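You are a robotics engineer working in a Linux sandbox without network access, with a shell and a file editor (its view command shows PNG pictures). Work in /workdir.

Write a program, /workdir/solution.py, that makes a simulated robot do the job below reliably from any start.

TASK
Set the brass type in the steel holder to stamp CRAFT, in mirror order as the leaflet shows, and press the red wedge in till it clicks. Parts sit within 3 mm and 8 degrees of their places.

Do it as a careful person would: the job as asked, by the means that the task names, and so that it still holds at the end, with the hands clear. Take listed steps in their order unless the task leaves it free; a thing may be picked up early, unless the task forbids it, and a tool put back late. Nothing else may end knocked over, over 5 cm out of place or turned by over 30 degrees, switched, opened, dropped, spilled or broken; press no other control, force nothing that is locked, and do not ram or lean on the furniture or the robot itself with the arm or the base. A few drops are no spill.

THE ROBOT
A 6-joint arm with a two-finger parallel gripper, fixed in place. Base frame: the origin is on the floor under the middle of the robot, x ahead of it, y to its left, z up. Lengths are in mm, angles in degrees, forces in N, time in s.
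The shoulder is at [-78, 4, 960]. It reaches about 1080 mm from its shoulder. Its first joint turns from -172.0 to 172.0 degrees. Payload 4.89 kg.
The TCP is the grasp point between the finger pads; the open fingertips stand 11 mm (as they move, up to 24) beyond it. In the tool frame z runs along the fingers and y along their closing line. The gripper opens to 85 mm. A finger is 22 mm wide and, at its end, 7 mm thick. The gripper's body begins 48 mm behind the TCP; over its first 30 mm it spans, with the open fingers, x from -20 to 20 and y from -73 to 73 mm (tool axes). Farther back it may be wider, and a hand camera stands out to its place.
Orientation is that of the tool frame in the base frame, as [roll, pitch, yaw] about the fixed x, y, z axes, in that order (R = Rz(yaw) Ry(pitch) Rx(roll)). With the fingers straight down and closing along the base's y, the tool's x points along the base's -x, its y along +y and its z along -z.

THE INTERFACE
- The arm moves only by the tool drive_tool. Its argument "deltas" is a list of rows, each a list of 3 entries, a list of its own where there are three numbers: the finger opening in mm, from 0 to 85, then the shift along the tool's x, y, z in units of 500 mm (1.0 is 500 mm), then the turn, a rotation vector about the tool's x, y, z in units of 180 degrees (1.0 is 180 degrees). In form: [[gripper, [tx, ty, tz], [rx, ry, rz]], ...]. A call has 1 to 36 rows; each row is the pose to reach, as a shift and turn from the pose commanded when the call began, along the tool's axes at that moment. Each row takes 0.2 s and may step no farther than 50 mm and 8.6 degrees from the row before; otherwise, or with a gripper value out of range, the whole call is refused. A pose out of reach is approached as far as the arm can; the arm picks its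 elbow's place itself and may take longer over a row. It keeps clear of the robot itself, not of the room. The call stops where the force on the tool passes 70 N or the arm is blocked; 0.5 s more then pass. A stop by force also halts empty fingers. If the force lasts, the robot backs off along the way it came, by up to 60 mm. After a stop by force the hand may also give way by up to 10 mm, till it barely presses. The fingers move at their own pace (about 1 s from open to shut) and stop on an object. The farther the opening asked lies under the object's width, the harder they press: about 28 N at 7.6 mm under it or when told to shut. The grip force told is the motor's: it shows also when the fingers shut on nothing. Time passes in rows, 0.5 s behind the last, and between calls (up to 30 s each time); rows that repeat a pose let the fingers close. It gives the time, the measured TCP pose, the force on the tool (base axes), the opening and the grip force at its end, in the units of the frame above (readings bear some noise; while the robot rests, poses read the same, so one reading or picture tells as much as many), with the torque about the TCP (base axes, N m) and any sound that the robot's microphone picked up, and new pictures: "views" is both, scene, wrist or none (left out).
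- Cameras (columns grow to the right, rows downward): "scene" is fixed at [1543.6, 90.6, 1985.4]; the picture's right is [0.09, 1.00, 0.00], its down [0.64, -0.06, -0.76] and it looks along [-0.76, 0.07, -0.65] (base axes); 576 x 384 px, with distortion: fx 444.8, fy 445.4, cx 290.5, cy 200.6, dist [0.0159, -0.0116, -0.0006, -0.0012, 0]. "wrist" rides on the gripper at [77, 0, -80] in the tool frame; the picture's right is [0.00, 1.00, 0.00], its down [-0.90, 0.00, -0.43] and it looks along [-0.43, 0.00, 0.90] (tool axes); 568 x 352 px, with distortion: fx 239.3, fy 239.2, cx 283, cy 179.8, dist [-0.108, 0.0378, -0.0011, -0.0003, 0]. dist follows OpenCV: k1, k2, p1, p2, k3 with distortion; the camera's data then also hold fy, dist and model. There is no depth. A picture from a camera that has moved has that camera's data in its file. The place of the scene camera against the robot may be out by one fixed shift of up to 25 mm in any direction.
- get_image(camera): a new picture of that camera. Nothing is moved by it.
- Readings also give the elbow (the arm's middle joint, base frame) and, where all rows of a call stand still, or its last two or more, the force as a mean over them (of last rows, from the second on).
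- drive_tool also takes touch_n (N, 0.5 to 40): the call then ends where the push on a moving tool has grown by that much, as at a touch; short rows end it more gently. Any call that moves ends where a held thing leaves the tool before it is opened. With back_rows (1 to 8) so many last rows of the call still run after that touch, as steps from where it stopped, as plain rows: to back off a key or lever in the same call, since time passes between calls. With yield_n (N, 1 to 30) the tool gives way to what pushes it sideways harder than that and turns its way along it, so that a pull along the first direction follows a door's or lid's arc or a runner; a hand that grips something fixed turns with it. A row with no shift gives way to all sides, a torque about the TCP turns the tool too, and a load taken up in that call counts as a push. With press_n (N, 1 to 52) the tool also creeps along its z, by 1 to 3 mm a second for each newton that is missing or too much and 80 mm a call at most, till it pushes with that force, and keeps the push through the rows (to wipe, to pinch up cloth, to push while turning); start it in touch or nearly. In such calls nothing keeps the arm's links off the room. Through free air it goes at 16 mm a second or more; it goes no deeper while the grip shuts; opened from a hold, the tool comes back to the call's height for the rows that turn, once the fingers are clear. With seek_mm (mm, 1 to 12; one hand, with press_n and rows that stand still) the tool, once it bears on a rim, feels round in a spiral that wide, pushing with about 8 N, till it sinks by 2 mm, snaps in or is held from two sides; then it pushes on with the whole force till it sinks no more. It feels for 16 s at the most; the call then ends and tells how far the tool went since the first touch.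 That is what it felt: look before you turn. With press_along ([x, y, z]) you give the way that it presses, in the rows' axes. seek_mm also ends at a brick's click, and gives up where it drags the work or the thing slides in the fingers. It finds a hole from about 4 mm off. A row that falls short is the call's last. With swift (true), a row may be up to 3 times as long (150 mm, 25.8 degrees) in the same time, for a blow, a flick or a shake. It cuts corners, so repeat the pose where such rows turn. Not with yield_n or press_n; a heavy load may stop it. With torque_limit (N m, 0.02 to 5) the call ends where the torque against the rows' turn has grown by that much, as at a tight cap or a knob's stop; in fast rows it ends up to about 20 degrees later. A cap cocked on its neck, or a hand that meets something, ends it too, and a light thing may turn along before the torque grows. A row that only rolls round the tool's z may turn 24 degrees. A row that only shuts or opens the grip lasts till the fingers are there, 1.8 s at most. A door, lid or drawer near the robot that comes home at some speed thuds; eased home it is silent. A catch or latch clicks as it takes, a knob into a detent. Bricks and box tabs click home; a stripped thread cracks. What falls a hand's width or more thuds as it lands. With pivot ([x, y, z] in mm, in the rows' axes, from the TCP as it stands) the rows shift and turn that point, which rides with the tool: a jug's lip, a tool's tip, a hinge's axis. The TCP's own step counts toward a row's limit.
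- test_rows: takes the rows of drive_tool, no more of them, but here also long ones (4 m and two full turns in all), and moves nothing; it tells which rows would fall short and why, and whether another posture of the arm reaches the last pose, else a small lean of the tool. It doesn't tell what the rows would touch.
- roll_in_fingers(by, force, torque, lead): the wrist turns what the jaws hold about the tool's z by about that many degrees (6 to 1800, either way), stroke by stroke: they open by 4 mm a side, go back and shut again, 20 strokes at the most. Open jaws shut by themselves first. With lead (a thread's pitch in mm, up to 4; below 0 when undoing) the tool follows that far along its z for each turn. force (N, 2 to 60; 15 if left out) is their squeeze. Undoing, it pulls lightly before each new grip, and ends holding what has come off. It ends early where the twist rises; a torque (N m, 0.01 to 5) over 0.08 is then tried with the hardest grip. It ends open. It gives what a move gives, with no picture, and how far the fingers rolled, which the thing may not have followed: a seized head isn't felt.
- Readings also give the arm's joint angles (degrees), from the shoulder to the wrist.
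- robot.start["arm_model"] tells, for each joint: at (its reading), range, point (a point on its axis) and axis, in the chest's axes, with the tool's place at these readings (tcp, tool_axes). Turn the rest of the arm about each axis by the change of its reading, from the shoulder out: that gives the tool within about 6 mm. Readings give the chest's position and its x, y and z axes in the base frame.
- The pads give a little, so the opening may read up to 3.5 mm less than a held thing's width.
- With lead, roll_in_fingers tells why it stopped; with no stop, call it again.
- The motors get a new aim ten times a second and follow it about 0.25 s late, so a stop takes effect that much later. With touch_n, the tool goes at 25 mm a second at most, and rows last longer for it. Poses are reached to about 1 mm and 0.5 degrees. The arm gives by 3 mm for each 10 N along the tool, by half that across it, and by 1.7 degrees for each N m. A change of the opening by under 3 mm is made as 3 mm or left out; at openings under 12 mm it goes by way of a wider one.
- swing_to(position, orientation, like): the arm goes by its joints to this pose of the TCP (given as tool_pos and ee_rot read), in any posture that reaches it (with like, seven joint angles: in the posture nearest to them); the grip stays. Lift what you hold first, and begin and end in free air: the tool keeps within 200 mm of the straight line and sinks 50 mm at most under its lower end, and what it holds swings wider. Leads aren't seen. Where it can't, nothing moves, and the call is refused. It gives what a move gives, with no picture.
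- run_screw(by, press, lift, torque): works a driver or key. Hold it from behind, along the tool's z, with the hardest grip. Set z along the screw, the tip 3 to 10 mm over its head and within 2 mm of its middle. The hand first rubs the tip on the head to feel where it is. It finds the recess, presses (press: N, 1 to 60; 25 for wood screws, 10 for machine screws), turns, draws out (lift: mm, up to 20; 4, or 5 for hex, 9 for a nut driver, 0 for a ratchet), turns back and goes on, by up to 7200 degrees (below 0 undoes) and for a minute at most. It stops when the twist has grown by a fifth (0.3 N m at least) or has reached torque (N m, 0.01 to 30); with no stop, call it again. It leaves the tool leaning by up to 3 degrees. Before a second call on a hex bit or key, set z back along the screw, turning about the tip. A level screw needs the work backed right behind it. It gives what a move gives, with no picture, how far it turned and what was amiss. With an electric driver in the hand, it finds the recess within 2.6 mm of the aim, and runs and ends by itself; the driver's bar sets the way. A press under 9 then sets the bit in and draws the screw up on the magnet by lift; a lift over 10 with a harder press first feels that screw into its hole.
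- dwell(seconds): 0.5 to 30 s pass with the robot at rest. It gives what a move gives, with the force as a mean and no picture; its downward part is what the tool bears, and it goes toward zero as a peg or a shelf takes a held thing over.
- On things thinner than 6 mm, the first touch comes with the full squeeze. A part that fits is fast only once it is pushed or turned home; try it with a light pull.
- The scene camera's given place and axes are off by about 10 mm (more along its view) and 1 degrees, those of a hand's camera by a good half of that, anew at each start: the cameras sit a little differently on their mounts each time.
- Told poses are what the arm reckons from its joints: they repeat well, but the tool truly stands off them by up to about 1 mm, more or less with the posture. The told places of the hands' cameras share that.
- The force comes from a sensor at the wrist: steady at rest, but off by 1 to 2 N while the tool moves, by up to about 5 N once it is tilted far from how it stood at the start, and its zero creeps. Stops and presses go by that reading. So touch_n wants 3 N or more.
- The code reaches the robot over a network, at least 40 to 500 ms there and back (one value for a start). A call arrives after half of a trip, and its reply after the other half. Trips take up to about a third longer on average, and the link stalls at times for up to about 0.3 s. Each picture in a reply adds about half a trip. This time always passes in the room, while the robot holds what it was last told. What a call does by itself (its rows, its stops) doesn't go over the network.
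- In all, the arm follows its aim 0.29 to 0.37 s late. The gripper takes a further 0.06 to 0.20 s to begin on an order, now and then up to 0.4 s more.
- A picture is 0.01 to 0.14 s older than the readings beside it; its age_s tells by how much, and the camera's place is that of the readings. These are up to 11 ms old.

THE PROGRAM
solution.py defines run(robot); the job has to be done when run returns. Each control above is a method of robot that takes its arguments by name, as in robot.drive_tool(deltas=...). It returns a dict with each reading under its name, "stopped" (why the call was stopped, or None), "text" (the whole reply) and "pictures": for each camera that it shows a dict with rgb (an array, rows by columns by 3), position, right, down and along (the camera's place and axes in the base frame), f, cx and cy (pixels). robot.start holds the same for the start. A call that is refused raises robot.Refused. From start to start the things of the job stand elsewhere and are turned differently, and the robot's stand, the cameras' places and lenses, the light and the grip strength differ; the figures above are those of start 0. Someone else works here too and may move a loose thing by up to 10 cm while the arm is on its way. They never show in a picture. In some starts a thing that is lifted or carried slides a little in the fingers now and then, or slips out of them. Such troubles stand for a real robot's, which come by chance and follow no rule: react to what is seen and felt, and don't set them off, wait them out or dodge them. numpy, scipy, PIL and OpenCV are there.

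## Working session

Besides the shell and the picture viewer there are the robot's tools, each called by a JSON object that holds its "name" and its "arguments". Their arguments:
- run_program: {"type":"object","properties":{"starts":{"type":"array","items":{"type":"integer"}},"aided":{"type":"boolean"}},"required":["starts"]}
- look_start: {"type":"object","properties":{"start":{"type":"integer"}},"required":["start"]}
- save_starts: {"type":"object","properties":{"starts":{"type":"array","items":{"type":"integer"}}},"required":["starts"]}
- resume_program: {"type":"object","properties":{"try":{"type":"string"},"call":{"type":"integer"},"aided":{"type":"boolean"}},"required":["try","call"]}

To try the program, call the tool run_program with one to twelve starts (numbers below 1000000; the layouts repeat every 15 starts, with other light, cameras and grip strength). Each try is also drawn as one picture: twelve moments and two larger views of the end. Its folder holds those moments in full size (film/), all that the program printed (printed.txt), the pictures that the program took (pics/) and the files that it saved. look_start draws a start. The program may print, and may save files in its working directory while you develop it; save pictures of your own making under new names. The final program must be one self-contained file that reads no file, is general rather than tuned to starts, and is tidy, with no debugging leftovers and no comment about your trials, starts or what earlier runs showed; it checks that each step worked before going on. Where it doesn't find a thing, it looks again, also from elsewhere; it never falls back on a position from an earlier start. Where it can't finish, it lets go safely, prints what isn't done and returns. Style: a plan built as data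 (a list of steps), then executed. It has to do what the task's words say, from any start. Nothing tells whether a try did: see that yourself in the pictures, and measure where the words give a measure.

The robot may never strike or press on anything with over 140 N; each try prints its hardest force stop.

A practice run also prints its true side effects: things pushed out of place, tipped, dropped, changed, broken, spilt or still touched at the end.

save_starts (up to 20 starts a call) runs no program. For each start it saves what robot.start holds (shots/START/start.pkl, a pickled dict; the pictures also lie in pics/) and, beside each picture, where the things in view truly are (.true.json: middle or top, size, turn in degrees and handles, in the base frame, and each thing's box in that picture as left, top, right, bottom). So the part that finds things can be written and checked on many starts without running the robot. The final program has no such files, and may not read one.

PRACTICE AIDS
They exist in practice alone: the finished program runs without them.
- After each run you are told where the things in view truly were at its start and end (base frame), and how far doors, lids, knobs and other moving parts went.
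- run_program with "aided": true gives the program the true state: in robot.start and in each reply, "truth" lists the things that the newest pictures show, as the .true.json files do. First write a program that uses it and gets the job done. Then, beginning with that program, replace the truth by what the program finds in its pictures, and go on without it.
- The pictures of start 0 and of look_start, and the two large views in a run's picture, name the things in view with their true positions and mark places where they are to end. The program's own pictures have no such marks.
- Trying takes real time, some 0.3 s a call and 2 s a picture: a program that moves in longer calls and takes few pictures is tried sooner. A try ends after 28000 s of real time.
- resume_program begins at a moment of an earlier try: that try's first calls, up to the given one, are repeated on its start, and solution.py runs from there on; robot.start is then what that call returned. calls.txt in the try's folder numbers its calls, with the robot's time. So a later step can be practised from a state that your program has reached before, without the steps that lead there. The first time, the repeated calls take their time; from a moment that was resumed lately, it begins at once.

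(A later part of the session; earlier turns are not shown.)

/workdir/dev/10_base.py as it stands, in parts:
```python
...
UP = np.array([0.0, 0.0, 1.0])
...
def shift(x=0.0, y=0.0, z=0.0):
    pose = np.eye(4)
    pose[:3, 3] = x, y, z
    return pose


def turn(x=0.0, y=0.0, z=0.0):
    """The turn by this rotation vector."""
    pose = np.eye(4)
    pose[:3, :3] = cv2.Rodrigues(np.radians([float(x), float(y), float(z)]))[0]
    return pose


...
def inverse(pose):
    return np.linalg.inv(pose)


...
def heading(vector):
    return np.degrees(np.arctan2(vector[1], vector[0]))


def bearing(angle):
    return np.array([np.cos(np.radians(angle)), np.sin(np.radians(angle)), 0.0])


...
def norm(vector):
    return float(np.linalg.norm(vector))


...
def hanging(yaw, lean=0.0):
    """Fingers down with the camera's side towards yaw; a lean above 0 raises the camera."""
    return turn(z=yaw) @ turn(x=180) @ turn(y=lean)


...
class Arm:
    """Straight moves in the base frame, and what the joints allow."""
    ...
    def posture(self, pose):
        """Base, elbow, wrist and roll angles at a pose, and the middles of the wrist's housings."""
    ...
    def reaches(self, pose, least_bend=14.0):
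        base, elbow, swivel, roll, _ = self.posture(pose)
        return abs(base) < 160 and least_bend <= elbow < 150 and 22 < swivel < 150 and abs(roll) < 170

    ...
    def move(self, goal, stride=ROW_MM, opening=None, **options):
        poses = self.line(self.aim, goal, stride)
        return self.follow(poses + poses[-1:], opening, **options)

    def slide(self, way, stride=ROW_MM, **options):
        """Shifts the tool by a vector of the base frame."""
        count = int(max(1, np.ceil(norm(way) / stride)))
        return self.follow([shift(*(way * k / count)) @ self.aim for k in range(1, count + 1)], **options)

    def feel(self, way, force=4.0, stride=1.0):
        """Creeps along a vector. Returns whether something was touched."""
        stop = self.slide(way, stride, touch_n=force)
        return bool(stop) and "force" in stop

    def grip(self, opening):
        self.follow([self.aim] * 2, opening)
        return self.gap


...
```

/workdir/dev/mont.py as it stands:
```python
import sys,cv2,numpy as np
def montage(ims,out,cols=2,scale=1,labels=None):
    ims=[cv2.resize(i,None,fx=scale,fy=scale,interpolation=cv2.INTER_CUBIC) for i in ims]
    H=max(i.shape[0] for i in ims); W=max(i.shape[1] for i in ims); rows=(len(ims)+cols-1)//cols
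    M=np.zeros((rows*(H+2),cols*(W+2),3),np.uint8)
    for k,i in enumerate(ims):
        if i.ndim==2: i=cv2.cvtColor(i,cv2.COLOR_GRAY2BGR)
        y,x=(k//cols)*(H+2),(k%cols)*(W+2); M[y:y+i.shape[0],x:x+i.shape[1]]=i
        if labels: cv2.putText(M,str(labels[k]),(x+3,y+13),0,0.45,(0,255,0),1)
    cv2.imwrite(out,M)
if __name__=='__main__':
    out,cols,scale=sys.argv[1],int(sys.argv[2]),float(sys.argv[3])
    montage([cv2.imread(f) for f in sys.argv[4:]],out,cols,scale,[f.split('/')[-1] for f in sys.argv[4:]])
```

```bash
cd /workdir && python dev/mont.py pics/m.png 3 1 $(for s in 0 1 2 3 4 5 6 7 8; do ls shots/$s/pics/*scene.png; done) && ls start0/pics shots/0/pics && python -c "
import pickle
s=pickle.load(open('shots/0/start.pkl','rb'))
print(s.keys()); print(s['text'])
import json,glob
print(open(glob.glob('shots/0/pics/*scene.true.json')[0]).read()[:2500])"
```

```text
shots/0/pics:
000_scene.json
000_scene.png
000_scene.true.json
000_wrist.json
000_wrist.png
000_wrist.true.json

start0/pics:
000_scene.json
000_scene.png
000_wrist.json
000_wrist.png
dict_keys(['stopped', 'text', 't', 'tool_pos', 'ee_rot', 'ft_force', 'wrist_torque', 'finger_gap', 'finger_force', 'joint angles', 'elbow', 'chest position', 'chest axes', 'pictures', 'arm_model'])
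t: 0.0
tool_pos: [-59.2, 557.7, 1047.9]
ee_rot: [179.9, 0.0, 180.0]
ft_force: [0.0, 0.0, 0.0]
wrist_torque: [0.0, 0.0, 0.0]
finger_gap: 85.1
finger_force: 0.0
joint angles: [88.5, 9.8, 0.0, 93.3, 103.2, 90.0, 88.5]
elbow: [55.0, 72.1, 1379.0]
chest position: [0.1, -0.2, 959.9]
chest axes: [[1.0, 0.0, 0.0], [0.0, 1.0, 0.0], [0.0, 0.0, 1.0]]
{"time_s": 0.0, "things": [{"name": "type holder", "centre": [551.0, 744.0, 752.0], "size": [131.0, 60.0, 24.0], "yaw": -71.0, "tilt": 0, "foot_top_z": [740.0, 764.0], "box": [434, 267, 476, 294]}, {"name": "letter c type", "centre": [367.0, 589.0, 752.0], "size": [18.0, 22.0, 23.0], "yaw": -153.0, "tilt": 0, "foot_top_z": [740.0, 763.0], "box": [394, 242, 402, 252]}, {"name": "letter r type", "centre": [268.0, 589.0, 752.0], "size": [19.0, 22.0, 23.0], "yaw": -178.0, "tilt": 0, "foot_top_z": [740.0, 763.0], "box": [388, 226, 395, 233]}, {"name": "letter a type", "centre": [336.0, 688.0, 752.0], "size": [20.0, 22.0, 23.0], "yaw": 26.0, "tilt": 0, "foot_top_z": [740.0, 763.0], "box": [416, 236, 425, 244]}, {"name": "letter f type", "centre": [448.0, 625.0, 752.0], "size": [13.0, 22.0, 23.0], "yaw": -33.0, "tilt": 0, "foot_top_z": [740.0, 763.0], "box": [409, 258, 417, 266]}, {"name": "letter t type", "centre": [373.0, 852.0, 752.0], "size": [16.0, 22.0, 23.0], "yaw": 147.0, "tilt": 0, "foot_top_z": [740.0, 763.0], "box": [461, 240, 468, 248]}, {"name": "locking wedge", "centre": [393.0, 784.0, 748.0], "size": [16.0, 21.0, 30.0], "yaw": 153.0, "tilt": 90, "foot_top_z": [740.0, 756.0], "box": [446, 245, 453, 254]}, {"name": "letter e type", "centre": [222.0, 715.0, 762.0], "size": [14.0, 22.0, 23.0], "yaw": 0.0, "tilt": 0, "foot_top_z": [750.0, 773.0], "box": [416, 215, 422, 221]}]}
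```

View /workdir/pics/m.png

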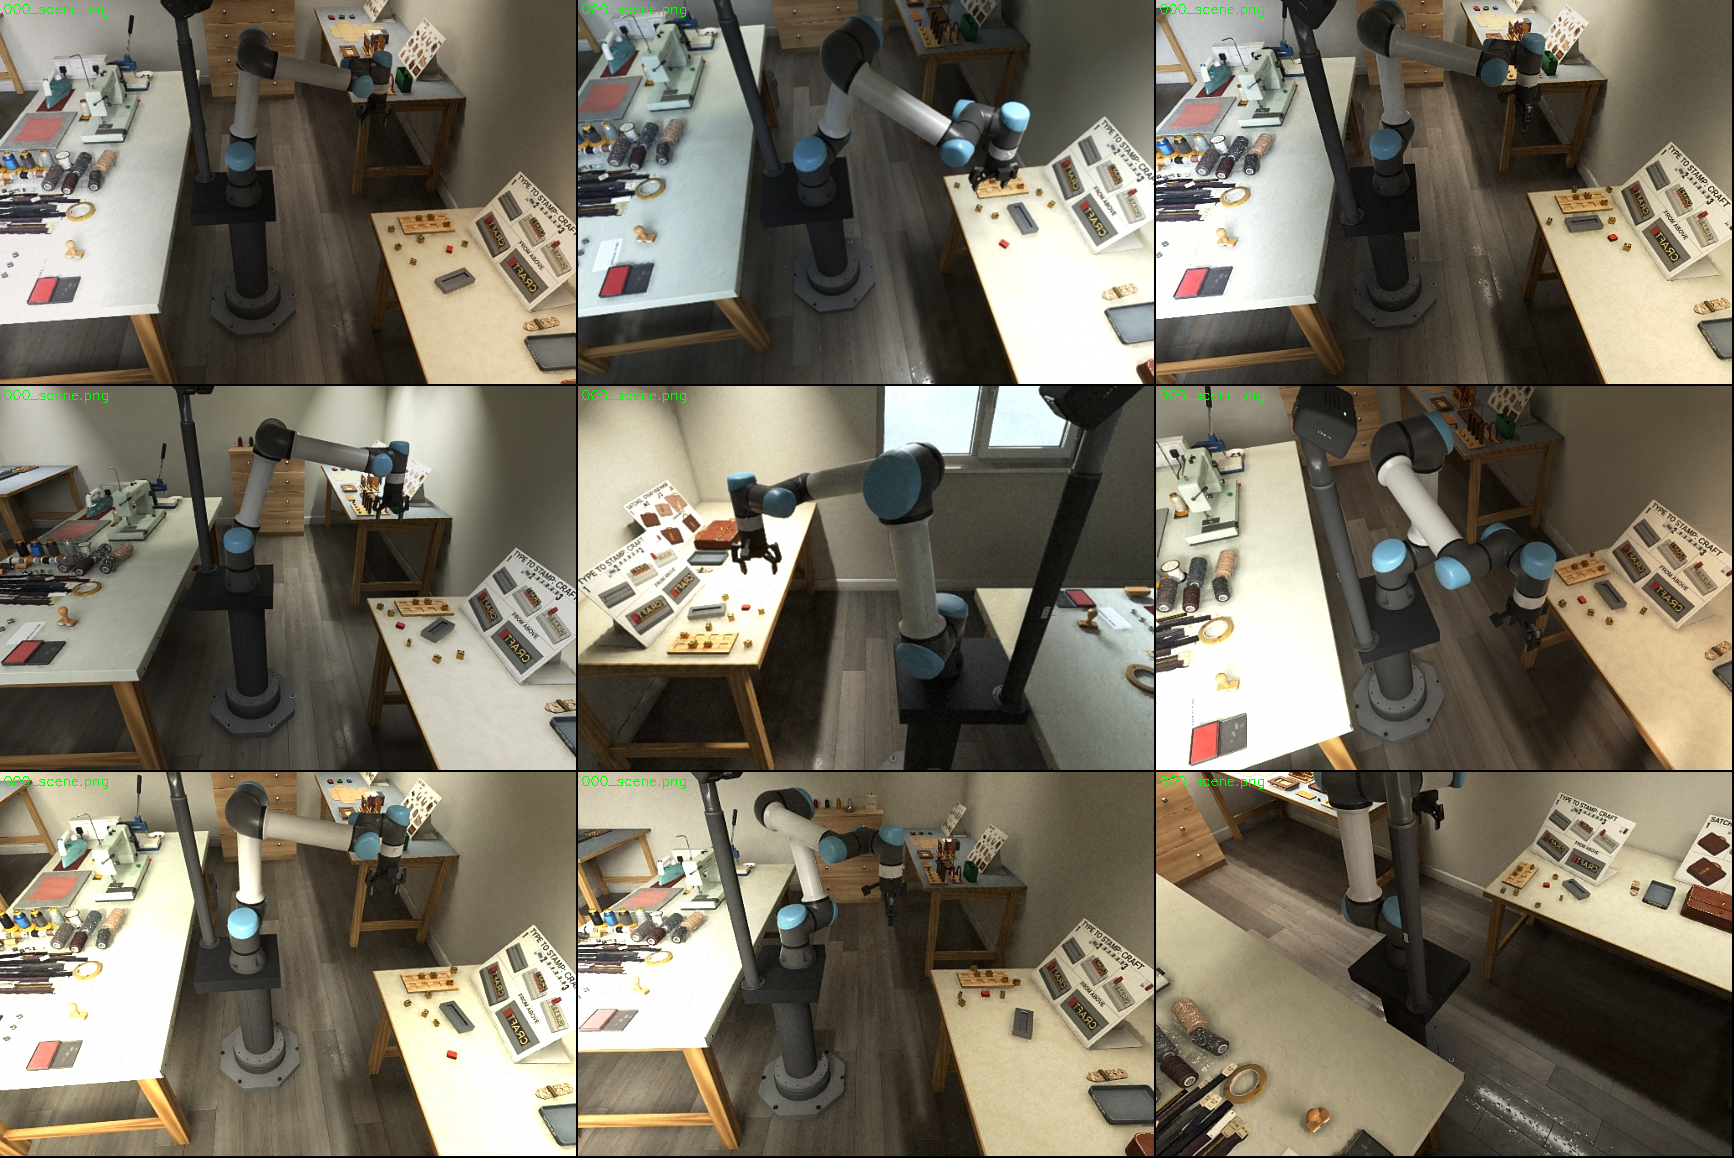

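```bash
cd /workdir && cat dev/v0.py; cat dev/mini.py | head -80; cat runs/004_start13/printed.txt | tail -60; python - <<'E'
import pickle,numpy as np
for s in range(15):
    start,L=pickle.load(open(f'data/{s}.pkl','rb'))
    T={t['name']:t for t in start['truth']}
    for n,o,r in L[:1]:
        pass
    out=[]
    for n in ['type holder','locking wedge']+['letter %s type'%c for c in 'craft']:
        t=T.get(n)
        if t is None:
            for _,o,_ in L:
                for q in o['truth']:
                    if q['name']==n and t is None: t=q
        c=np.array(t['centre'][:2])-[60,0]; az=np.degrees(np.arctan2(c[1],c[0]))
        out.append('%s r%3.0f az%4.0f y%4.0f'%(n.split()[1][:1],np.linalg.norm(c),az,(t['yaw']-az+180)%360-180))
    print(s,' | '.join(out))
E
```

```text
import pickle,sys,cv2,numpy as np
from scipy.spatial.transform import Rotation as Rot
from scipy.optimize import least_squares
from scipy.ndimage import map_coordinates
sys.path.insert(0,'/workdir/dev')
from mont import montage
def Rz(a): return Rot.from_euler('z', a, degrees=True).as_matrix()
def proj(pic,P,m=np.zeros(6)):
    R=np.array([pic['right'],pic['down'],pic['along']]).T
    pos=pic['position']+R@m[:3]; R=R@Rot.from_rotvec(np.radians(m[3:6])).as_matrix()
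    c=(P-pos)@R; x,y=c[...,0]/c[...,2],c[...,1]/c[...,2]
    k1,k2,p1,p2,k3=pic['dist']; r2=x*x+y*y; g=1+r2*(k1+r2*(k2+r2*k3))
    return np.stack([pic['f']*(x*g+2*p1*x*y+p2*(r2+2*x*x))+pic['cx'],pic['fy']*(y*g+p1*(r2+2*y*y)+2*p2*x*y)+pic['cy']],-1)
def rect(pic,c,yaw,w,h,s,m=np.zeros(6)):
    X,Y=np.meshgrid((np.arange(int(w*s))+.5)/s-w/2,h/2-(np.arange(int(h*s))+.5)/s)
    P=np.stack([X,Y,0*X],-1)@Rz(yaw).T+c
    uv=proj(pic,P,m).astype(np.float32)
    return cv2.remap(pic['rgb'],uv[...,0],uv[...,1],cv2.INTER_CUBIC)
import numpy as np, pickle, cv2
from scipy.spatial.transform import Rotation as Rot
def rot_of(r): return Rot.from_euler('xyz', r['ee_rot'], degrees=True).as_matrix()
def Rz(a): return Rot.from_euler('z', a, degrees=True).as_matrix()
def Ry(a): return Rot.from_euler('y', a, degrees=True).as_matrix()
def Rx(a): return Rot.from_euler('x', a, degrees=True).as_matrix()
def down(yaw, lean=0): return Rz(yaw) @ np.diag([1.,-1,-1]) @ Ry(lean)
CAM=np.array([77.,0,-80]); ALONG=np.array([-0.43,0,0.903])
class Kin:
    def __init__(s,start):
        m=start['arm_model']; idx=[0,1,3,4,5,6]; s.idx=idx
        s.at=np.array(m['at'])[idx]; s.rng=np.array(m['range'])[idx]
        o=np.array(start['chest position']); s.pt=np.array(m['point'])[idx]+o; s.ax=np.array(m['axis'])[idx]
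        s.ax/=np.linalg.norm(s.ax,axis=1)[:,None]
        s.tcp=np.array(m['tcp'])+o; s.R0=Rot.from_matrix(np.array(m['tool_axes']).T).as_matrix()
    def fk(s,q):
        R=np.eye(3); t=np.zeros(3); A=[];P=[]
        Rs=Rot.from_rotvec(s.ax*np.radians(q-s.at)[:,None]).as_matrix()
        for i in range(6):
            A.append(R@s.ax[i]); P.append(R@s.pt[i]+t)
            t=t+R@(s.pt[i]-Rs[i]@s.pt[i]); R=R@Rs[i]
        p=R@s.tcp+t; A=np.array(A);P=np.array(P)
        return p,R@s.R0,np.vstack([np.cross(A,p-P).T,A.T*200])
    def ik(s,p,R,q):
        q=np.array(q,float)
        for it in range(60):
            p0,R0,J=s.fk(q); e=np.r_[p-p0,Rot.from_matrix(R@R0.T).as_rotvec()*200]
            if np.linalg.norm(e)<0.05: break
            dq=np.degrees(np.linalg.solve(J.T@J+25*np.eye(6),J.T@e)); dq*=min(1,20/np.abs(dq).max()); q=q+dq
            q[2]=max(q[2],8)
        return q,np.linalg.norm(e)
class Arm:
    def __init__(s, robot):
        s.r=robot; s.last=robot.start; s.p=np.array(s.last['tool_pos'],float); s.R=rot_of(s.last); s.g=85.; s.n=0; s.log=[]; s.k=Kin(robot.start)
    def q(s): return np.array(s.last['joint angles'])[s.k.idx]
    def go(s,p=None,R=None,g=None,step=45,views=None,hold=0,**kw):
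        p=s.p if p is None else np.array(p,float); R=s.R if R is None else R; g=s.g if g is None else g
        q,e=s.k.ik(p,R,s.q())
        if e>1 or abs(q[5])>172: print('UNREACH',p,q,e); return None
        d=s.R.T@(p-s.p); w=Rot.from_matrix(s.R.T@R).as_rotvec(degrees=True)
        n=int(max(1,np.ceil(np.linalg.norm(d)/step),np.ceil(np.linalg.norm(w)/8)))
        rows=[[float(g),list(d*k/n/500),list(w*k/n/180)] for k in list(range(1,n+1))+[n]*hold]
        if views: kw['views']=views
        o=s.r.drive_tool(deltas=rows,**kw); s.last=o; s.g=g
        if o['stopped'] or 'out of reach' in o['text']: s.p=np.array(o['tool_pos'],float); s.R=rot_of(o)
        else: s.p=p; s.R=R
        txt=[l for l in o['text'].split('\n') if not l.startswith(('chest','elbow','joints allow'))]
        print('go',np.round(p,1),np.round(q),'->',' | '.join(txt), '| STOP',o['stopped'])
        return o
    def snap(s,name):
        o=s.r.get_image(camera='wrist')
        s.log.append((name,o,s.last))
        pickle.dump(s.log,open('log.pkl','wb'))
        return o
    def view(s,target,yaw,lean,dist,name):
        R=down(yaw,lean); p=np.array(target)-R@(CAM+ALONG*dist)
        if s.go(p,R,hold=2): return s.snap(name)
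go [423.2 605.5 791. ] [ 48.  42.  86. 128.  90. -46.] -> t: 143.9 | tool_pos: [423.5, 605.8, 791.0] | ee_rot: [179.8, 0.0, -85.9] | ft_force: [-0.9, -1.6, -1.0] | wrist_torque: [0.15, -0.02, -0.01] | finger_gap: 22.1 | finger_force: 23.2 | joint angles: [48.1, 42.2, 0.0, 85.9, 127.9, 89.9, -46.1] | STOP None
go [423.2 605.5 785. ] [ 48.  43.  86. 129.  90. -46.] -> t: 146.0 | tool_pos: [423.3, 605.7, 789.0] | ee_rot: [179.8, 0.0, -85.9] | ft_force: [-0.5, -1.0, 0.2] | wrist_torque: [0.16, -0.05, 0.0] | finger_gap: 22.1 | finger_force: 22.3 | joint angles: [48.1, 42.4, 0.0, 86.0, 128.2, 89.9, -46.1] | stopped in row 8: the force on the tool changed by as much as was asked; the commanded pose now lies on the row's line, as far along as the tool got | STOP stopped in row 8: the force on the tool changed by as much as was asked; the commanded pose now lies on the row's line, as far along as the tool got
go [423.3 605.7 789. ] [ 48.  42.  86. 128.  90. -46.] -> t: 147.5 | tool_pos: [423.3, 605.7, 789.0] | ee_rot: [179.9, 0.0, -85.9] | ft_force: [-0.5, -0.8, 0.0] | mean force: [-0.54, -1.07, -0.03] | wrist_torque: [0.1, -0.06, -0.01] | finger_gap: 32.0 | finger_force: 0.1 | joint angles: [48.1, 42.4, 0.0, 86.0, 128.2, 89.9, -46.1] | STOP None
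go [423.3 605.7 834. ] [ 48.  39.  84. 123.  90. -46.] -> t: 148.8 | tool_pos: [423.5, 604.8, 833.6] | ee_rot: [179.9, 0.0, -85.9] | ft_force: [-0.1, -0.8, -0.5] | wrist_torque: [0.07, 0.0, 0.0] | finger_gap: 32.0 | finger_force: 0.0 | joint angles: [48.0, 38.7, 0.0, 84.7, 123.3, 89.9, -46.1] | STOP None
go [302.3 828.3 832. ] [  65.   61.   43.  104.   90. -132.] -> t: 152.4 | tool_pos: [301.8, 827.9, 830.6] | ee_rot: [179.6, -0.1, 16.8] | ft_force: [-0.6, -1.8, -0.3] | wrist_torque: [0.28, -0.1, -0.01] | finger_gap: 40.0 | finger_force: 0.1 | joint angles: [64.9, 61.1, 0.0, 42.4, 103.3, 90.3, -132.0] | STOP None
go [302.3 828.3 775. ] [  65.   64.   45.  109.   90. -132.] -> t: 153.8 | tool_pos: [302.0, 827.9, 774.2] | ee_rot: [179.6, -0.1, 16.7] | ft_force: [-0.7, -1.1, -0.3] | wrist_torque: [0.18, -0.11, -0.02] | finger_gap: 40.0 | finger_force: 0.0 | joint angles: [64.9, 64.3, 0.0, 44.8, 108.8, 90.3, -131.9] | STOP None
go [302.3 828.3 775. ] [  65.   64.   45.  109.   90. -132.] -> t: 155.6 | tool_pos: [302.0, 827.9, 774.4] | ee_rot: [179.6, -0.1, 16.7] | ft_force: [-0.3, -1.0, 0.1] | mean force: [-0.6, -0.97, -0.11] | wrist_torque: [0.19, -0.05, -0.02] | finger_gap: 22.1 | finger_force: 22.9 | joint angles: [64.9, 64.2, 0.0, 44.8, 108.8, 90.3, -131.9] | STOP None
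go [302.3 828.3 820. ] [  65.   62.   43.  105.   90. -132.] -> t: 156.8 | tool_pos: [301.7, 827.7, 818.8] | ee_rot: [179.6, -0.1, 16.8] | ft_force: [-0.2, -1.1, -1.2] | wrist_torque: [0.16, -0.01, -0.01] | finger_gap: 22.1 | finger_force: 23.2 | joint angles: [64.9, 61.7, 0.0, 43.2, 104.6, 90.3, -131.9] | STOP None
go [424.6 585.1 820. ] [ 47.  38.  89. 127.  90. -47.] -> t: 160.3 | tool_pos: [424.7, 584.5, 819.8] | ee_rot: [179.9, -0.2, -85.8] | ft_force: [0.0, -0.9, -1.0] | wrist_torque: [0.13, 0.01, -0.03] | finger_gap: 22.1 | finger_force: 22.8 | joint angles: [46.8, 38.0, 0.0, 88.5, 126.2, 90.0, -47.3] | STOP None
go [424.6 585.1 802. ] [ 47.  39.  89. 129.  90. -47.] -> t: 161.4 | tool_pos: [424.6, 584.7, 801.9] | ee_rot: [179.9, -0.2, -85.8] | ft_force: [-1.0, -1.3, -0.8] | wrist_torque: [0.17, -0.14, -0.01] | finger_gap: 22.1 | finger_force: 22.6 | joint angles: [46.9, 39.5, 0.0, 89.0, 128.3, 90.0, -47.3] | STOP None
go [424.6 585.1 791. ] [ 47.  40.  89. 130.  90. -47.] -> t: 164.4 | tool_pos: [424.6, 584.7, 790.7] | ee_rot: [179.9, -0.2, -85.8] | ft_force: [-0.1, -1.2, -0.4] | wrist_torque: [0.15, -0.02, -0.01] | finger_gap: 22.1 | finger_force: 22.5 | joint angles: [46.9, 40.4, 0.0, 89.3, 129.5, 90.0, -47.3] | STOP None
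go [424.  593.1 791. ] [ 47.  41.  88. 129.  90. -47.] -> t: 168.6 | tool_pos: [424.0, 592.2, 790.2] | ee_rot: [179.9, -0.2, -85.8] | ft_force: [0.8, -1.6, -0.3] | wrist_torque: [0.23, 0.1, -0.03] | finger_gap: 22.1 | finger_force: 22.6 | joint angles: [47.3, 41.1, 0.0, 88.1, 129.0, 90.0, -46.9] | STOP None
go [424.1 592.6 791. ] [ 47.  41.  88. 129.  90. -47.] -> t: 169.7 | tool_pos: [424.1, 592.3, 790.3] | ee_rot: [179.9, -0.2, -85.8] | ft_force: [0.8, -2.1, -0.6] | wrist_torque: [0.3, 0.1, -0.03] | finger_gap: 22.1 | finger_force: 22.8 | joint angles: [47.3, 41.1, 0.0, 88.1, 129.0, 90.0, -46.9] | STOP None
go [424.1 592.6 785. ] [ 47.  41.  88. 130.  90. -47.] -> t: 171.7 | tool_pos: [424.2, 592.4, 788.5] | ee_rot: [179.9, -0.2, -85.8] | ft_force: [0.0, -0.7, -0.4] | wrist_torque: [0.11, 0.02, -0.04] | finger_gap: 22.1 | finger_force: 23.0 | joint angles: [47.3, 41.2, 0.0, 88.1, 129.1, 90.0, -46.9] | stopped in row 7: the force on the tool changed by as much as was asked; the commanded pose now lies on the row's line, as far along as the tool got | STOP stopped in row 7: the force on the tool changed by as much as was asked; the commanded pose now lies on the row's line, as far along as the tool got
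go [424.2 592.4 788.5] [ 47.  41.  88. 129.  90. -47.] -> t: 173.2 | tool_pos: [424.2, 592.4, 788.5] | ee_rot: [179.9, -0.2, -85.8] | ft_force: [0.1, -1.0, -0.2] | mean force: [0.11, -0.87, -0.37] | wrist_torque: [0.15, 0.03, -0.05] | finger_gap: 32.4 | finger_force: 0.1 | joint angles: [47.3, 41.2, 0.0, 88.1, 129.1, 90.0, -46.9] | STOP None
go [424.2 592.4 833.5] [ 47.  38.  87. 124.  90. -47.] -> t: 174.3 | tool_pos: [424.0, 592.0, 833.2] | ee_rot: [179.9, -0.2, -85.8] | ft_force: [-0.5, -0.9, -0.8] | wrist_torque: [0.13, -0.08, -0.04] | finger_gap: 32.4 | finger_force: 0.1 | joint angles: [47.3, 37.6, 0.0, 86.8, 124.1, 90.0, -46.9] | STOP None
go [119. 827. 828.] [ 77.  55.  54. 110.  90. -81.] -> t: 177.2 | tool_pos: [119.4, 827.4, 828.1] | ee_rot: [-179.9, 0.0, -22.2] | ft_force: [-0.4, -0.8, -0.8] | wrist_torque: [0.1, -0.05, -0.02] | finger_gap: 40.5 | finger_force: 0.1 | joint angles: [76.6, 55.2, 0.0, 54.6, 109.9, 90.0, -81.2] | STOP None
go [142.6 817.5 791.2] [ 68.  55.  65. 119.  65. -91.] -> t: 179.1 | tool_pos: [142.8, 818.0, 791.6] | ee_rot: [-179.6, 24.9, -22.1] | ft_force: [0.4, -0.1, 0.2] | wrist_torque: [-0.02, 0.05, 0.01] | finger_gap: 40.5 | finger_force: 0.1 | joint angles: [67.6, 54.6, 0.0, 65.2, 120.1, 65.1, -90.2] | STOP None
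go [131.8 821.8 766.3] [ 68.  57.  65. 122.  65. -90.] -> t: 181.1 | tool_pos: [134.2, 822.3, 771.4] | ee_rot: [-179.7, 24.9, -22.1] | ft_force: [-0.9, -0.1, 0.5] | wrist_torque: [0.01, -0.04, -0.03] | finger_gap: 40.5 | finger_force: 0.1 | joint angles: [68.2, 56.5, 0.0, 64.9, 121.9, 65.1, -89.5] | stopped in row 2: the force on the tool changed by as much as was asked; the commanded pose now lies on the row's line, as far along as the tool got | STOP stopped in row 2: the force on the tool changed by as much as was asked; the commanded pose now lies on the row's line, as far along as the tool got
go [134.2 822.3 771.4] [ 68.  57.  65. 122.  65. -89.] -> t: 183.0 | tool_pos: [134.3, 822.3, 771.5] | ee_rot: [-179.7, 24.9, -22.1] | ft_force: [-0.7, -0.1, 0.3] | mean force: [-0.63, -0.13, 0.3] | wrist_torque: [-0.01, -0.09, -0.01] | finger_gap: 21.2 | finger_force: 22.4 | joint angles: [68.2, 56.5, 0.0, 64.9, 121.9, 65.1, -89.4] | STOP None
go [134.2 822.3 851.4] [ 68.  51.  63. 114.  65. -89.] -> t: 184.2 | tool_pos: [134.1, 821.9, 851.9] | ee_rot: [-179.7, 24.9, -22.1] | ft_force: [-0.5, -1.0, 0.1] | wrist_torque: [0.13, -0.04, -0.05] | finger_gap: 21.2 | finger_force: 22.6 | joint angles: [68.3, 50.9, 0.0, 62.8, 114.2, 65.1, -89.4] | STOP None
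go [200. 700. 870.] [ 59.  37.  85. 118.  65. -99.] -> t: 185.6 | tool_pos: [200.6, 699.6, 870.4] | ee_rot: [-179.6, 24.9, -22.1] | ft_force: [0.3, -0.3, 0.4] | wrist_torque: [0.0, 0.04, 0.0] | finger_gap: 21.2 | finger_force: 22.6 | joint angles: [59.4, 36.6, 0.0, 85.0, 118.0, 65.3, -99.2] | STOP None
go [200. 700. 870.] [ 59.  37.  85. 118.  65.  71.] -> t: 187.1 | tool_pos: [200.2, 699.6, 870.3] | ee_rot: [165.7, 20.7, -58.6] | ft_force: [1.0, -0.9, -0.9] | wrist_torque: [0.11, 0.19, -0.02] | finger_gap: 0.0 | finger_force: 17.1 | joint angles: [59.4, 36.6, 0.0, 84.9, 117.9, 65.3, -65.4] | heard: thud | stopped in row 5: the held thing left the tool; the commanded pose is now the measured one | STOP stopped in row 5: the held thing left the tool; the commanded pose is now the measured one
UNREACH [200. 700. 870.] [  67.87820478   37.14588428   81.3165619   118.46375742   90.00307808
 -182.11902657] 0.027623094900477395
UNREACH [194.26545289 684.24446132 828.81843784] [  66.79905862   51.80174866  115.44624307  232.2128096    87.10263694
 -181.34981318] 0.019486589641862305
go [194.3 684.2 774.8] [ 59.  43.  91. 130.  65. -66.] -> t: 188.7 | tool_pos: [200.1, 683.7, 792.8] | ee_rot: [166.3, 21.2, -58.4] | ft_force: [7.2, -8.8, 39.6] | wrist_torque: [-0.03, 0.0, -0.03] | finger_gap: 0.0 | finger_force: 16.8 | joint angles: [58.7, 41.2, 0.0, 91.0, 128.9, 65.2, -66.2] | STOP None
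go [194.3 684.2 764.8] [ 59.  44.  91. 131.  65. -66.] -> t: 189.6 | tool_pos: [200.6, 683.7, 793.3] | ee_rot: [166.2, 21.1, -58.5] | ft_force: [-0.7, -4.3, 6.2] | wrist_torque: [-0.08, 0.01, -0.01] | finger_gap: 0.0 | finger_force: 17.5 | joint angles: [58.7, 41.0, 0.0, 91.0, 128.7, 65.2, -66.1] | stopped in row 1: the force on the tool changed by as much as was asked; the commanded pose now lies on the row's line, as far along as the tool got | STOP stopped in row 1: the force on the tool changed by as much as was asked; the commanded pose now lies on the row's line, as far along as the tool got
go [200.6 683.7 793.3] [ 59.  41.  91. 129.  65. -66.] -> t: 191.9 | tool_pos: [200.8, 683.4, 793.0] | ee_rot: [166.2, 21.1, -58.5] | ft_force: [-0.5, -0.3, 0.3] | mean force: [-0.38, -0.68, 0.67] | wrist_torque: [0.03, -0.08, -0.01] | finger_gap: 40.0 | finger_force: 0.0 | joint angles: [58.6, 41.0, 0.0, 91.1, 128.7, 65.1, -66.2] | STOP None
go [200.6 683.7 863.3] [ 59.  35.  89. 121.  65. -66.] -> t: 193.1 | tool_pos: [199.8, 684.4, 861.8] | ee_rot: [166.3, 21.1, -58.5] | ft_force: [-0.4, -1.2, -1.0] | wrist_torque: [0.15, 0.04, -0.07] | finger_gap: 40.0 | finger_force: 0.0 | joint angles: [58.7, 35.3, 0.0, 88.8, 120.9, 65.2, -66.0] | STOP None
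UNREACH [200. 700. 850.] [  67.87819377   38.49285879   82.30269993  120.79643166   90.00292124
 -182.11887394] 0.024563929296678298
{'name': 'locking wedge', 'centre': [188.0, 703.0, 762.0], 'size': [16.0, 21.0, 30.0], 'yaw': 35.0, 'tilt': 90, 'foot_top_z': [754.0, 770.0]}
go [189.5 707.2 783. ] [ 60.  44.  88. 129.  65. -64.] -> t: 194.6 | tool_pos: [189.5, 707.7, 781.5] | ee_rot: [166.2, 21.1, -58.5] | ft_force: [-0.5, -0.8, -0.2] | wrist_torque: [0.08, -0.03, -0.04] | finger_gap: 40.0 | finger_force: 0.0 | joint angles: [60.5, 44.1, 0.0, 87.4, 129.0, 65.1, -64.2] | STOP None
go [189.5 707.2 783. ] [ 60.  44.  87. 129.  65. -64.] -> t: 196.4 | tool_pos: [188.9, 708.1, 783.3] | ee_rot: [166.3, 21.2, -58.5] | ft_force: [-0.2, -0.5, 3.5] | mean force: [-0.15, -0.17, 2.38] | wrist_torque: [0.08, 0.07, -0.05] | finger_gap: 23.2 | finger_force: 23.1 | joint angles: [60.5, 44.0, 0.0, 87.4, 129.0, 65.0, -64.1] | STOP None
go [189.5 707.2 843. ] [ 60.  39.  86. 122.  65. -64.] -> t: 197.5 | tool_pos: [189.0, 707.8, 842.0] | ee_rot: [166.2, 21.1, -58.5] | ft_force: [0.0, -0.6, -0.2] | wrist_torque: [0.07, 0.03, -0.05] | finger_gap: 22.1 | finger_force: 22.5 | joint angles: [60.5, 39.1, 0.0, 85.8, 122.4, 65.1, -64.1] | STOP None
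go [425.3 574.6 843. ] [ 46.  35.  89. 125.  90. -48.] -> t: 199.7 | tool_pos: [425.3, 575.2, 842.1] | ee_rot: [-180.0, 0.2, -86.0] | ft_force: [-0.2, -1.1, -0.7] | wrist_torque: [0.14, -0.03, -0.03] | finger_gap: 22.1 | finger_force: 23.4 | joint angles: [46.2, 35.2, 0.0, 89.5, 124.9, 89.9, -47.8] | STOP None
go [425.3 574.6 819. ] [ 46.  37.  90. 127.  90. -48.] -> t: 200.8 | tool_pos: [425.1, 575.3, 817.7] | ee_rot: [-180.0, 0.2, -86.0] | ft_force: [-0.7, -1.0, 0.4] | wrist_torque: [0.14, -0.1, 0.0] | finger_gap: 22.1 | finger_force: 22.6 | joint angles: [46.2, 37.2, 0.0, 90.4, 127.7, 89.9, -47.8] | STOP None
go [425.3 574.6 816. ] [ 46.  37.  90. 128.  90. -48.] -> t: 202.2 | tool_pos: [425.1, 575.4, 814.5] | ee_rot: [-180.0, 0.2, -86.0] | ft_force: [0.1, -0.8, -0.3] | wrist_torque: [0.1, 0.05, -0.01] | finger_gap: 22.1 | finger_force: 22.5 | joint angles: [46.2, 37.4, 0.0, 90.5, 128.1, 89.9, -47.8] | STOP None
go [425.3 574.6 813. ] [ 46.  38.  91. 128.  90. -48.] -> t: 203.7 | tool_pos: [425.0, 575.4, 811.1] | ee_rot: [-180.0, 0.2, -86.0] | ft_force: [-0.1, -0.1, 0.5] | wrist_torque: [0.01, -0.01, -0.03] | finger_gap: 22.1 | finger_force: 23.2 | joint angles: [46.2, 37.7, 0.0, 90.6, 128.5, 89.9, -47.8] | STOP None
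go [425.3 574.6 810. ] [ 46.  38.  91. 128.  90. -48.] -> t: 205.1 | tool_pos: [425.0, 575.4, 809.0] | ee_rot: [-180.0, 0.2, -86.0] | ft_force: [-0.5, -1.2, -0.4] | wrist_torque: [0.17, -0.08, -0.02] | finger_gap: 22.1 | finger_force: 23.0 | joint angles: [46.2, 37.9, 0.0, 90.7, 128.7, 89.9, -47.8] | STOP None
go [425.3 574.6 807. ] [ 46.  38.  91. 129.  90. -48.] -> t: 206.5 | tool_pos: [425.1, 575.5, 805.8] | ee_rot: [-180.0, 0.2, -86.0] | ft_force: [-0.2, -0.4, 0.3] | wrist_torque: [0.06, -0.03, 0.0] | finger_gap: 22.1 | finger_force: 22.9 | joint angles: [46.2, 38.2, 0.0, 90.8, 129.1, 89.9, -47.8] | STOP None
go [425.3 574.6 804. ] [ 46.  38.  91. 129.  90. -48.] -> t: 207.9 | tool_pos: [425.1, 575.3, 802.9] | ee_rot: [-180.0, 0.2, -86.0] | ft_force: [0.0, -1.2, -0.5] | wrist_torque: [0.17, 0.0, -0.03] | finger_gap: 22.1 | finger_force: 23.2 | joint angles: [46.2, 38.4, 0.0, 90.9, 129.4, 89.9, -47.8] | STOP None
go [425.3 574.6 801. ] [ 46.  39.  91. 129.  90. -48.] -> t: 209.4 | tool_pos: [425.2, 575.4, 799.2] | ee_rot: [-180.0, 0.2, -86.0] | ft_force: [0.1, -0.5, 0.2] | wrist_torque: [0.05, 0.02, -0.01] | finger_gap: 22.1 | finger_force: 22.4 | joint angles: [46.2, 38.7, 0.0, 91.0, 129.8, 89.9, -47.8] | STOP None
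go [425.3 574.6 798. ] [ 46.  39.  91. 130.  90. -48.] -> t: 210.8 | tool_pos: [425.1, 575.4, 796.3] | ee_rot: [-180.0, 0.2, -86.0] | ft_force: [-0.6, -0.9, 0.4] | wrist_torque: [0.13, -0.09, 0.0] | finger_gap: 22.1 | finger_force: 23.2 | joint angles: [46.2, 39.0, 0.0, 91.0, 130.2, 89.9, -47.8] | STOP None
go [425.3 574.6 795. ] [ 46.  39.  91. 130.  90. -48.] -> t: 212.2 | tool_pos: [425.1, 575.5, 793.8] | ee_rot: [-180.0, 0.2, -86.0] | ft_force: [-0.6, -0.8, -0.2] | wrist_torque: [0.1, -0.06, -0.01] | finger_gap: 22.1 | finger_force: 22.7 | joint angles: [46.2, 39.2, 0.0, 91.1, 130.4, 89.9, -47.8] | STOP None
go [425.3 574.6 795. ] [ 46.  39.  91. 130.  90. -48.] -> t: 214.1 | tool_pos: [425.0, 575.5, 793.8] | ee_rot: [-180.0, 0.2, -86.0] | ft_force: [-0.4, -0.8, 0.1] | mean force: [-0.38, -0.77, -0.03] | wrist_torque: [0.1, -0.04, 0.01] | finger_gap: 34.7 | finger_force: 0.0 | joint angles: [46.2, 39.2, 0.0, 91.1, 130.4, 89.9, -47.8] | STOP None
go [425.3 574.6 835. ] [ 46.  36.  90. 126.  90. -48.] -> t: 214.9 | tool_pos: [424.9, 575.0, 833.6] | ee_rot: [-180.0, 0.2, -86.0] | ft_force: [-0.3, -1.5, -0.2] | wrist_torque: [0.21, -0.03, -0.02] | finger_gap: 34.7 | finger_force: 0.1 | joint angles: [46.2, 35.8, 0.0, 89.9, 125.9, 89.9, -47.8] | STOP None
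go [425.  579.1 815. ] [ 46.  38.  90. 128.  90. -47.] -> t: 216.6 | tool_pos: [424.0, 579.7, 814.0] | ee_rot: [-180.0, 0.2, -86.0] | ft_force: [0.0, -1.1, 0.4] | mean force: [-0.16, -1.01, 0.3] | wrist_torque: [0.16, -0.01, -0.01] | finger_gap: 0.0 | finger_force: 18.4 | joint angles: [46.5, 37.8, 0.0, 89.9, 127.9, 89.9, -47.5] | STOP None
go [425.  579.1 800. ] [ 46.  39.  90. 129.  90. -47.] -> t: 220.5 | tool_pos: [424.3, 580.0, 801.1] | ee_rot: [-180.0, 0.2, -86.0] | ft_force: [-0.5, -0.5, 0.8] | wrist_torque: [0.05, -0.08, -0.01] | finger_gap: 0.0 | finger_force: 18.7 | joint angles: [46.5, 39.0, 0.0, 90.2, 129.3, 89.9, -47.5] | stopped in row 15: the force on the tool changed by as much as was asked; the commanded pose now lies on the row's line, as far along as the tool got | STOP stopped in row 15: the force on the tool changed by as much as was asked; the commanded pose now lies on the row's line, as far along as the tool got
go [424.3 580.  799.6] [ 47.  39.  90. 129.  90. -47.] -> t: 221.6 | tool_pos: [424.3, 580.0, 801.1] | ee_rot: [-180.0, 0.2, -86.0] | ft_force: [-0.5, -1.2, 3.3] | wrist_torque: [0.15, -0.05, 0.0] | finger_gap: 0.0 | finger_force: 12.6 | joint angles: [46.5, 39.0, 0.0, 90.3, 129.4, 89.8, -47.5] | STOP None
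go [424.3 580.  798.1] [ 47.  39.  90. 130.  90. -47.] -> t: 222.7 | tool_pos: [424.3, 580.0, 801.1] | ee_rot: [-180.0, 0.3, -86.0] | ft_force: [-1.4, -2.4, 7.9] | wrist_torque: [0.16, -0.02, -0.01] | finger_gap: 0.0 | finger_force: 12.9 | joint angles: [46.5, 39.0, 0.0, 90.3, 129.5, 89.8, -47.5] | STOP None
go [424.3 580.  796.6] [ 47.  39.  90. 130.  90. -47.] -> t: 223.7 | tool_pos: [424.3, 580.0, 801.1] | ee_rot: [-180.0, 0.4, -86.0] | ft_force: [-1.9, -2.5, 9.6] | wrist_torque: [0.12, -0.03, -0.01] | finger_gap: 0.0 | finger_force: 13.5 | joint angles: [46.5, 39.0, 0.0, 90.3, 129.6, 89.7, -47.5] | STOP None
go [424.3 580.  795.1] [ 47.  39.  90. 130.  90. -47.] -> t: 224.8 | tool_pos: [424.3, 579.9, 801.0] | ee_rot: [-180.0, 0.5, -86.0] | ft_force: [-2.8, -3.7, 13.9] | wrist_torque: [0.17, 0.0, 0.01] | finger_gap: 0.0 | finger_force: 13.0 | joint angles: [46.5, 39.0, 0.0, 90.4, 129.7, 89.7, -47.6] | STOP None
go [424.3 580.  793.6] [ 47.  40.  90. 130.  90. -47.] -> t: 225.9 | tool_pos: [424.3, 579.9, 801.0] | ee_rot: [-179.9, 0.5, -86.0] | ft_force: [-3.1, -4.3, 16.3] | wrist_torque: [0.19, 0.04, 0.0] | finger_gap: 0.0 | finger_force: 13.2 | joint angles: [46.5, 39.0, 0.0, 90.4, 129.7, 89.7, -47.6] | STOP None
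go [424.3 580.  792.1] [ 47.  40.  90. 130.  90. -47.] -> t: 227.0 | tool_pos: [424.3, 579.9, 801.0] | ee_rot: [-179.9, 0.6, -86.0] | ft_force: [-4.3, -5.5, 20.6] | wrist_torque: [0.21, 0.03, 0.0] | finger_gap: 0.0 | finger_force: 13.3 | joint angles: [46.4, 39.0, 0.0, 90.5, 129.9, 89.6, -47.6] | STOP None
go [424.3 580.  790.6] [ 47.  40.  91. 131.  90. -47.] -> t: 228.0 | tool_pos: [424.3, 579.9, 801.0] | ee_rot: [-179.9, 0.7, -85.9] | ft_force: [-4.7, -5.9, 22.6] | wrist_torque: [0.2, 0.06, 0.02] | finger_gap: 0.0 | finger_force: 12.9 | joint angles: [46.4, 39.0, 0.0, 90.5, 129.9, 89.6, -47.6] | STOP None
go [424.3 580.  789.1] [ 47.  40.  91. 131.  90. -47.] -> t: 229.1 | tool_pos: [424.3, 579.8, 800.9] | ee_rot: [-179.9, 0.8, -85.9] | ft_force: [-5.7, -7.0, 27.2] | wrist_torque: [0.22, 0.08, 0.01] | finger_gap: 0.0 | finger_force: 13.2 | joint angles: [46.4, 38.9, 0.0, 90.6, 130.0, 89.5, -47.7] | STOP None
go [424.3 580.  849.1] [ 47.  35.  88. 124.  90. -47.] -> t: 231.0 | tool_pos: [424.3, 580.3, 848.6] | ee_rot: [-179.9, 0.2, -85.9] | ft_force: [-0.3, -0.9, -0.9] | mean force: [-0.17, -1.21, -0.65] | wrist_torque: [0.13, -0.05, 0.0] | finger_gap: 84.9 | finger_force: 0.1 | joint angles: [46.5, 35.1, 0.0, 88.5, 123.8, 89.9, -47.5] | STOP None
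0 h r891 az  57 y-128 | w r852 az  67 y  86 | c r664 az  62 y 145 | r r625 az  71 y 111 | a r741 az  68 y -42 | f r736 az  58 y -91 | t r908 az  70 y  77
1 h r792 az  75 y -70 | w r724 az  65 y 153 | c r888 az  84 y  -0 | r r917 az  80 y 132 | a r633 az  78 y  66 | f r568 az  89 y-120 | t r691 az  75 y 101
2 h r778 az -20 y-158 | w r883 az -23 y  34 | c r775 az  -5 y 162 | r r888 az -17 y  89 | a r931 az -25 y -98 | f r921 az  -5 y  19 | t r650 az -21 y 163
3 h r791 az  69 y  59 | w r660 az  68 y -14 | c r580 az  77 y-124 | r r622 az  74 y -67 | a r868 az  61 y   3 | f r704 az  60 y   0 | t r804 az  57 y  74
4 h r898 az  70 y  32 | w r784 az  64 y-154 | c r908 az  63 y 171 | r r648 az  79 y 155 | a r789 az  70 y -42 | f r708 az  64 y 143 | t r832 az  75 y  22
5 h r840 az -17 y 103 | w r724 az -19 y -70 | c r944 az -22 y 140 | r r805 az -26 y   4 | a r643 az -20 y  31 | f r881 az  -1 y 149 | t r743 az -24 y-103
6 h r839 az  67 y 124 | w r844 az  55 y   8 | c r740 az  74 y-147 | r r729 az  66 y 162 | a r872 az  85 y -95 | f r772 az  63 y  31 | t r662 az  68 y 127
7 h r914 az -24 y  90 | w r781 az -14 y   6 | c r695 az -21 y-122 | r r758 az  -1 y-150 | a r912 az  -8 y 110 | f r684 az -17 y 171 | t r844 az -14 y 180
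8 h r894 az -24 y -97 | w r809 az -17 y -46 | c r892 az -16 y -18 | r r619 az  -8 y 100 | a r648 az -13 y -80 | f r791 az -25 y -49 | t r662 az -24 y -93
9 h r882 az -22 y -69 | w r670 az -16 y  14 | c r825 az -16 y -76 | r r648 az  -7 y -65 | a r839 az -29 y-148 | f r680 az -23 y  51 | t r776 az -21 y  60
10 h r859 az  66 y-155 | w r624 az  67 y -35 | c r607 az  75 y  -0 | r r803 az  55 y -26 | a r696 az  62 y-118 | f r920 az  79 y   2 | t r818 az  71 y -50
11 h r900 az  66 y -77 | w r819 az  61 y 160 | c r971 az  67 y  53 | r r731 az  60 y 124 | a r926 az  80 y  -9 | f r798 az  67 y 164 | t r729 az  66 y-159
12 h r876 az -28 y  30 | w r956 az -21 y 150 | c r737 az -30 y 105 | r r793 az -22 y  91 | a r645 az -10 y-147 | f r783 az -19 y  -1 | t r857 az -24 y -33
13 h r720 az  60 y  34 | w r829 az  86 y  72 | c r626 az  66 y 177 | r r762 az  67 y  25 | a r824 az  77 y   8 | f r811 az  69 y -17 | t r861 az  74 y 123
14 h r824 az  75 y-158 | w r894 az  69 y-111 | c r953 az  77 y 137 | r r832 az  68 y-126 | a r656 az  81 y -42 | f r698 az  70 y  41 | t r659 az  73 y  38
```

```bash
cd /workdir && cat > dev/exp_wedge.py <<'E'

import pickle
FLIP=0
def run(robot):
    arm=Arm(robot); log=[]
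    T={t['name']:t for t in robot.start['truth']}
    def snap(name,cam='wrist'):
        o=robot.get_image(camera=cam); log.append((name,o,arm.reply))
        for t in o['truth']: T[t['name']]=t
        pickle.dump((robot.start,log),open('log.pkl','wb'))
    def say(n):
        r=arm.reply; print(n,np.round(r['tool_pos'],1),np.round(r['ft_force'],1),'gap',r['finger_gap'],r.get('heard'),(r['stopped'] or '')[:40])
    def go(p,g=None,**k):
        s=arm.move(p,opening=g,**k)
        if s: print('STOP',s)
    def best(opts): 
        ok=[p for p in opts if arm.reaches(p)]
        return min(ok,key=lambda p:abs(arm.posture(p)[3]))
    h=T['type holder']; H=shift(*h['centre'][:2],0)@turn(z=h['yaw']+FLIP)
    x=51.5
    for c in 'CRAFT':
        w={"C": 17.6, "R": 19.0, "A": 20.4, "F": 13.1, "T": 16.2}[c]; n='letter %s type'%c.lower()
        for tr in range(3):
            t=T[n]; L=shift(*t['centre'][:2],0)@turn(z=t['yaw'])
            off=w/2-1.5-11
            G=[shift(off,0,775)@hanging(y) for y in (0,180)]
            goal=H@shift(x-w/2-5,0,14)
            G=[g for g in G if arm.reaches(L@g) and arm.reaches(goal@g)]; g=G[0]
            go(shift(z=60)@L@g,40); snap('above')
            if norm(np.array(T[n]['centre'])-t['centre'])>3: continue
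            go(L@g)
            if arm.grip(0)>18: break
            arm.grip(40); arm.slide(UP*80); snap('again')
        arm.slide(UP*45); go(shift(z=30)@goal@g); snap('over')
        go(shift(z=12)@goal@g); arm.feel(-UP*10.5); arm.feel(H[:3,0]*9,3,0.5); arm.feel(-UP*5,4,.5); say(c)
        arm.grip(32); arm.slide(UP*45); x-=w
    n='locking wedge'
    t=T[n]; go(shift(*t['centre'][:2],860)@hanging(t['yaw']+180),40); snap('w'); t=T[n]; print(t)
    # wedge frame: z from the tip to the head, y across 21
    W=shift(*t['centre'])@turn(z=t['yaw'])@turn(y=-90)
    g=inverse(W)@shift(*t['centre'])@shift(*(-bearing(t['yaw'])*4+UP*3))@hanging(t['yaw']+180,-30)@shift(z=-16)
    print('pick',arm.posture(W@g)[:4],(W@g)[:3,3])
    go(W@g@shift(z=-50)); snap('w pre'); go(W@g,stride=15); snap('w at'); snap('s','scene'); arm.grip(0); say('grip'); snap('w held')
    arm.slide(UP*50)
    spot=arm.foot+bearing(76)*700; spot[2]=755
    opts=[shift(*spot)@turn(z=y)@g for y in range(0,360,15)]
    opts=[p for p in opts if arm.reaches(p)]
    for p in opts: print(round(heading(p[:3,2])-76),np.round(arm.posture(p)[:4]),arm.posture(p)[4][:,2].round())
    p=max(opts,key=lambda p:arm.posture(p)[4][:,2].min()-abs(arm.posture(p)[3])*.01)
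    go(shift(z=50)@p); snap('w turned'); go(shift(z=6)@p,stride=15); arm.feel(-UP*10); say('down'); snap('s','scene'); snap('w down')
    arm.grip(40); go(arm.aim@shift(z=-40),stride=15); snap('w left'); arm.slide(UP*60); t=T[n]; print(t)
    W=shift(*t['centre'][:2],0)@turn(z=t['yaw']); goal=H@shift(-43.3,0,14)
    G=[(s,shift(-4.5,0,783)@hanging(y)) for y in (0,180) for s in (0,180)]
    s,g=min([(s,g) for s,g in G if arm.reaches(W@turn(z=s)@g) and arm.reaches(goal@g)],key=lambda a:abs(arm.posture(W@turn(z=a[0])@a[1])[3]))
    go(shift(z=70)@W@turn(z=s)@g); snap('w up above'); go(W@turn(z=s)@g,stride=15); arm.grip(0); say('regrip'); arm.slide(UP*55)
    go(shift(z=30)@goal@g); snap('w over'); go(shift(z=14)@goal@g,stride=8); snap('w over2')
    for k in range(16):
        arm.slide(-UP*1); say('in')
        if arm.reply['ft_force'][2]>5: break
    snap('w in'); print(T[n]); arm.grip(34); arm.slide(UP*30); snap('w free'); print(T[n]); arm.grip(0)
    p=shift(*T[n]['centre'][:2],T[n]['foot_top_z'][1]+24+5)@hanging(h['yaw']+90)
    p=best([p,p@turn(z=180)]); go(shift(z=15)@p); go(p); arm.feel(-UP*15); say('touch')
    for k in range(14):
        arm.slide(-UP*1.5); say('press')
        if arm.reply['ft_force'][2]>40: break
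    arm.slide(UP*70); snap('end'); print(T[n])
E
cat dev/10_base.py dev/exp_wedge.py > solution.py
```

```text
(no output)
```

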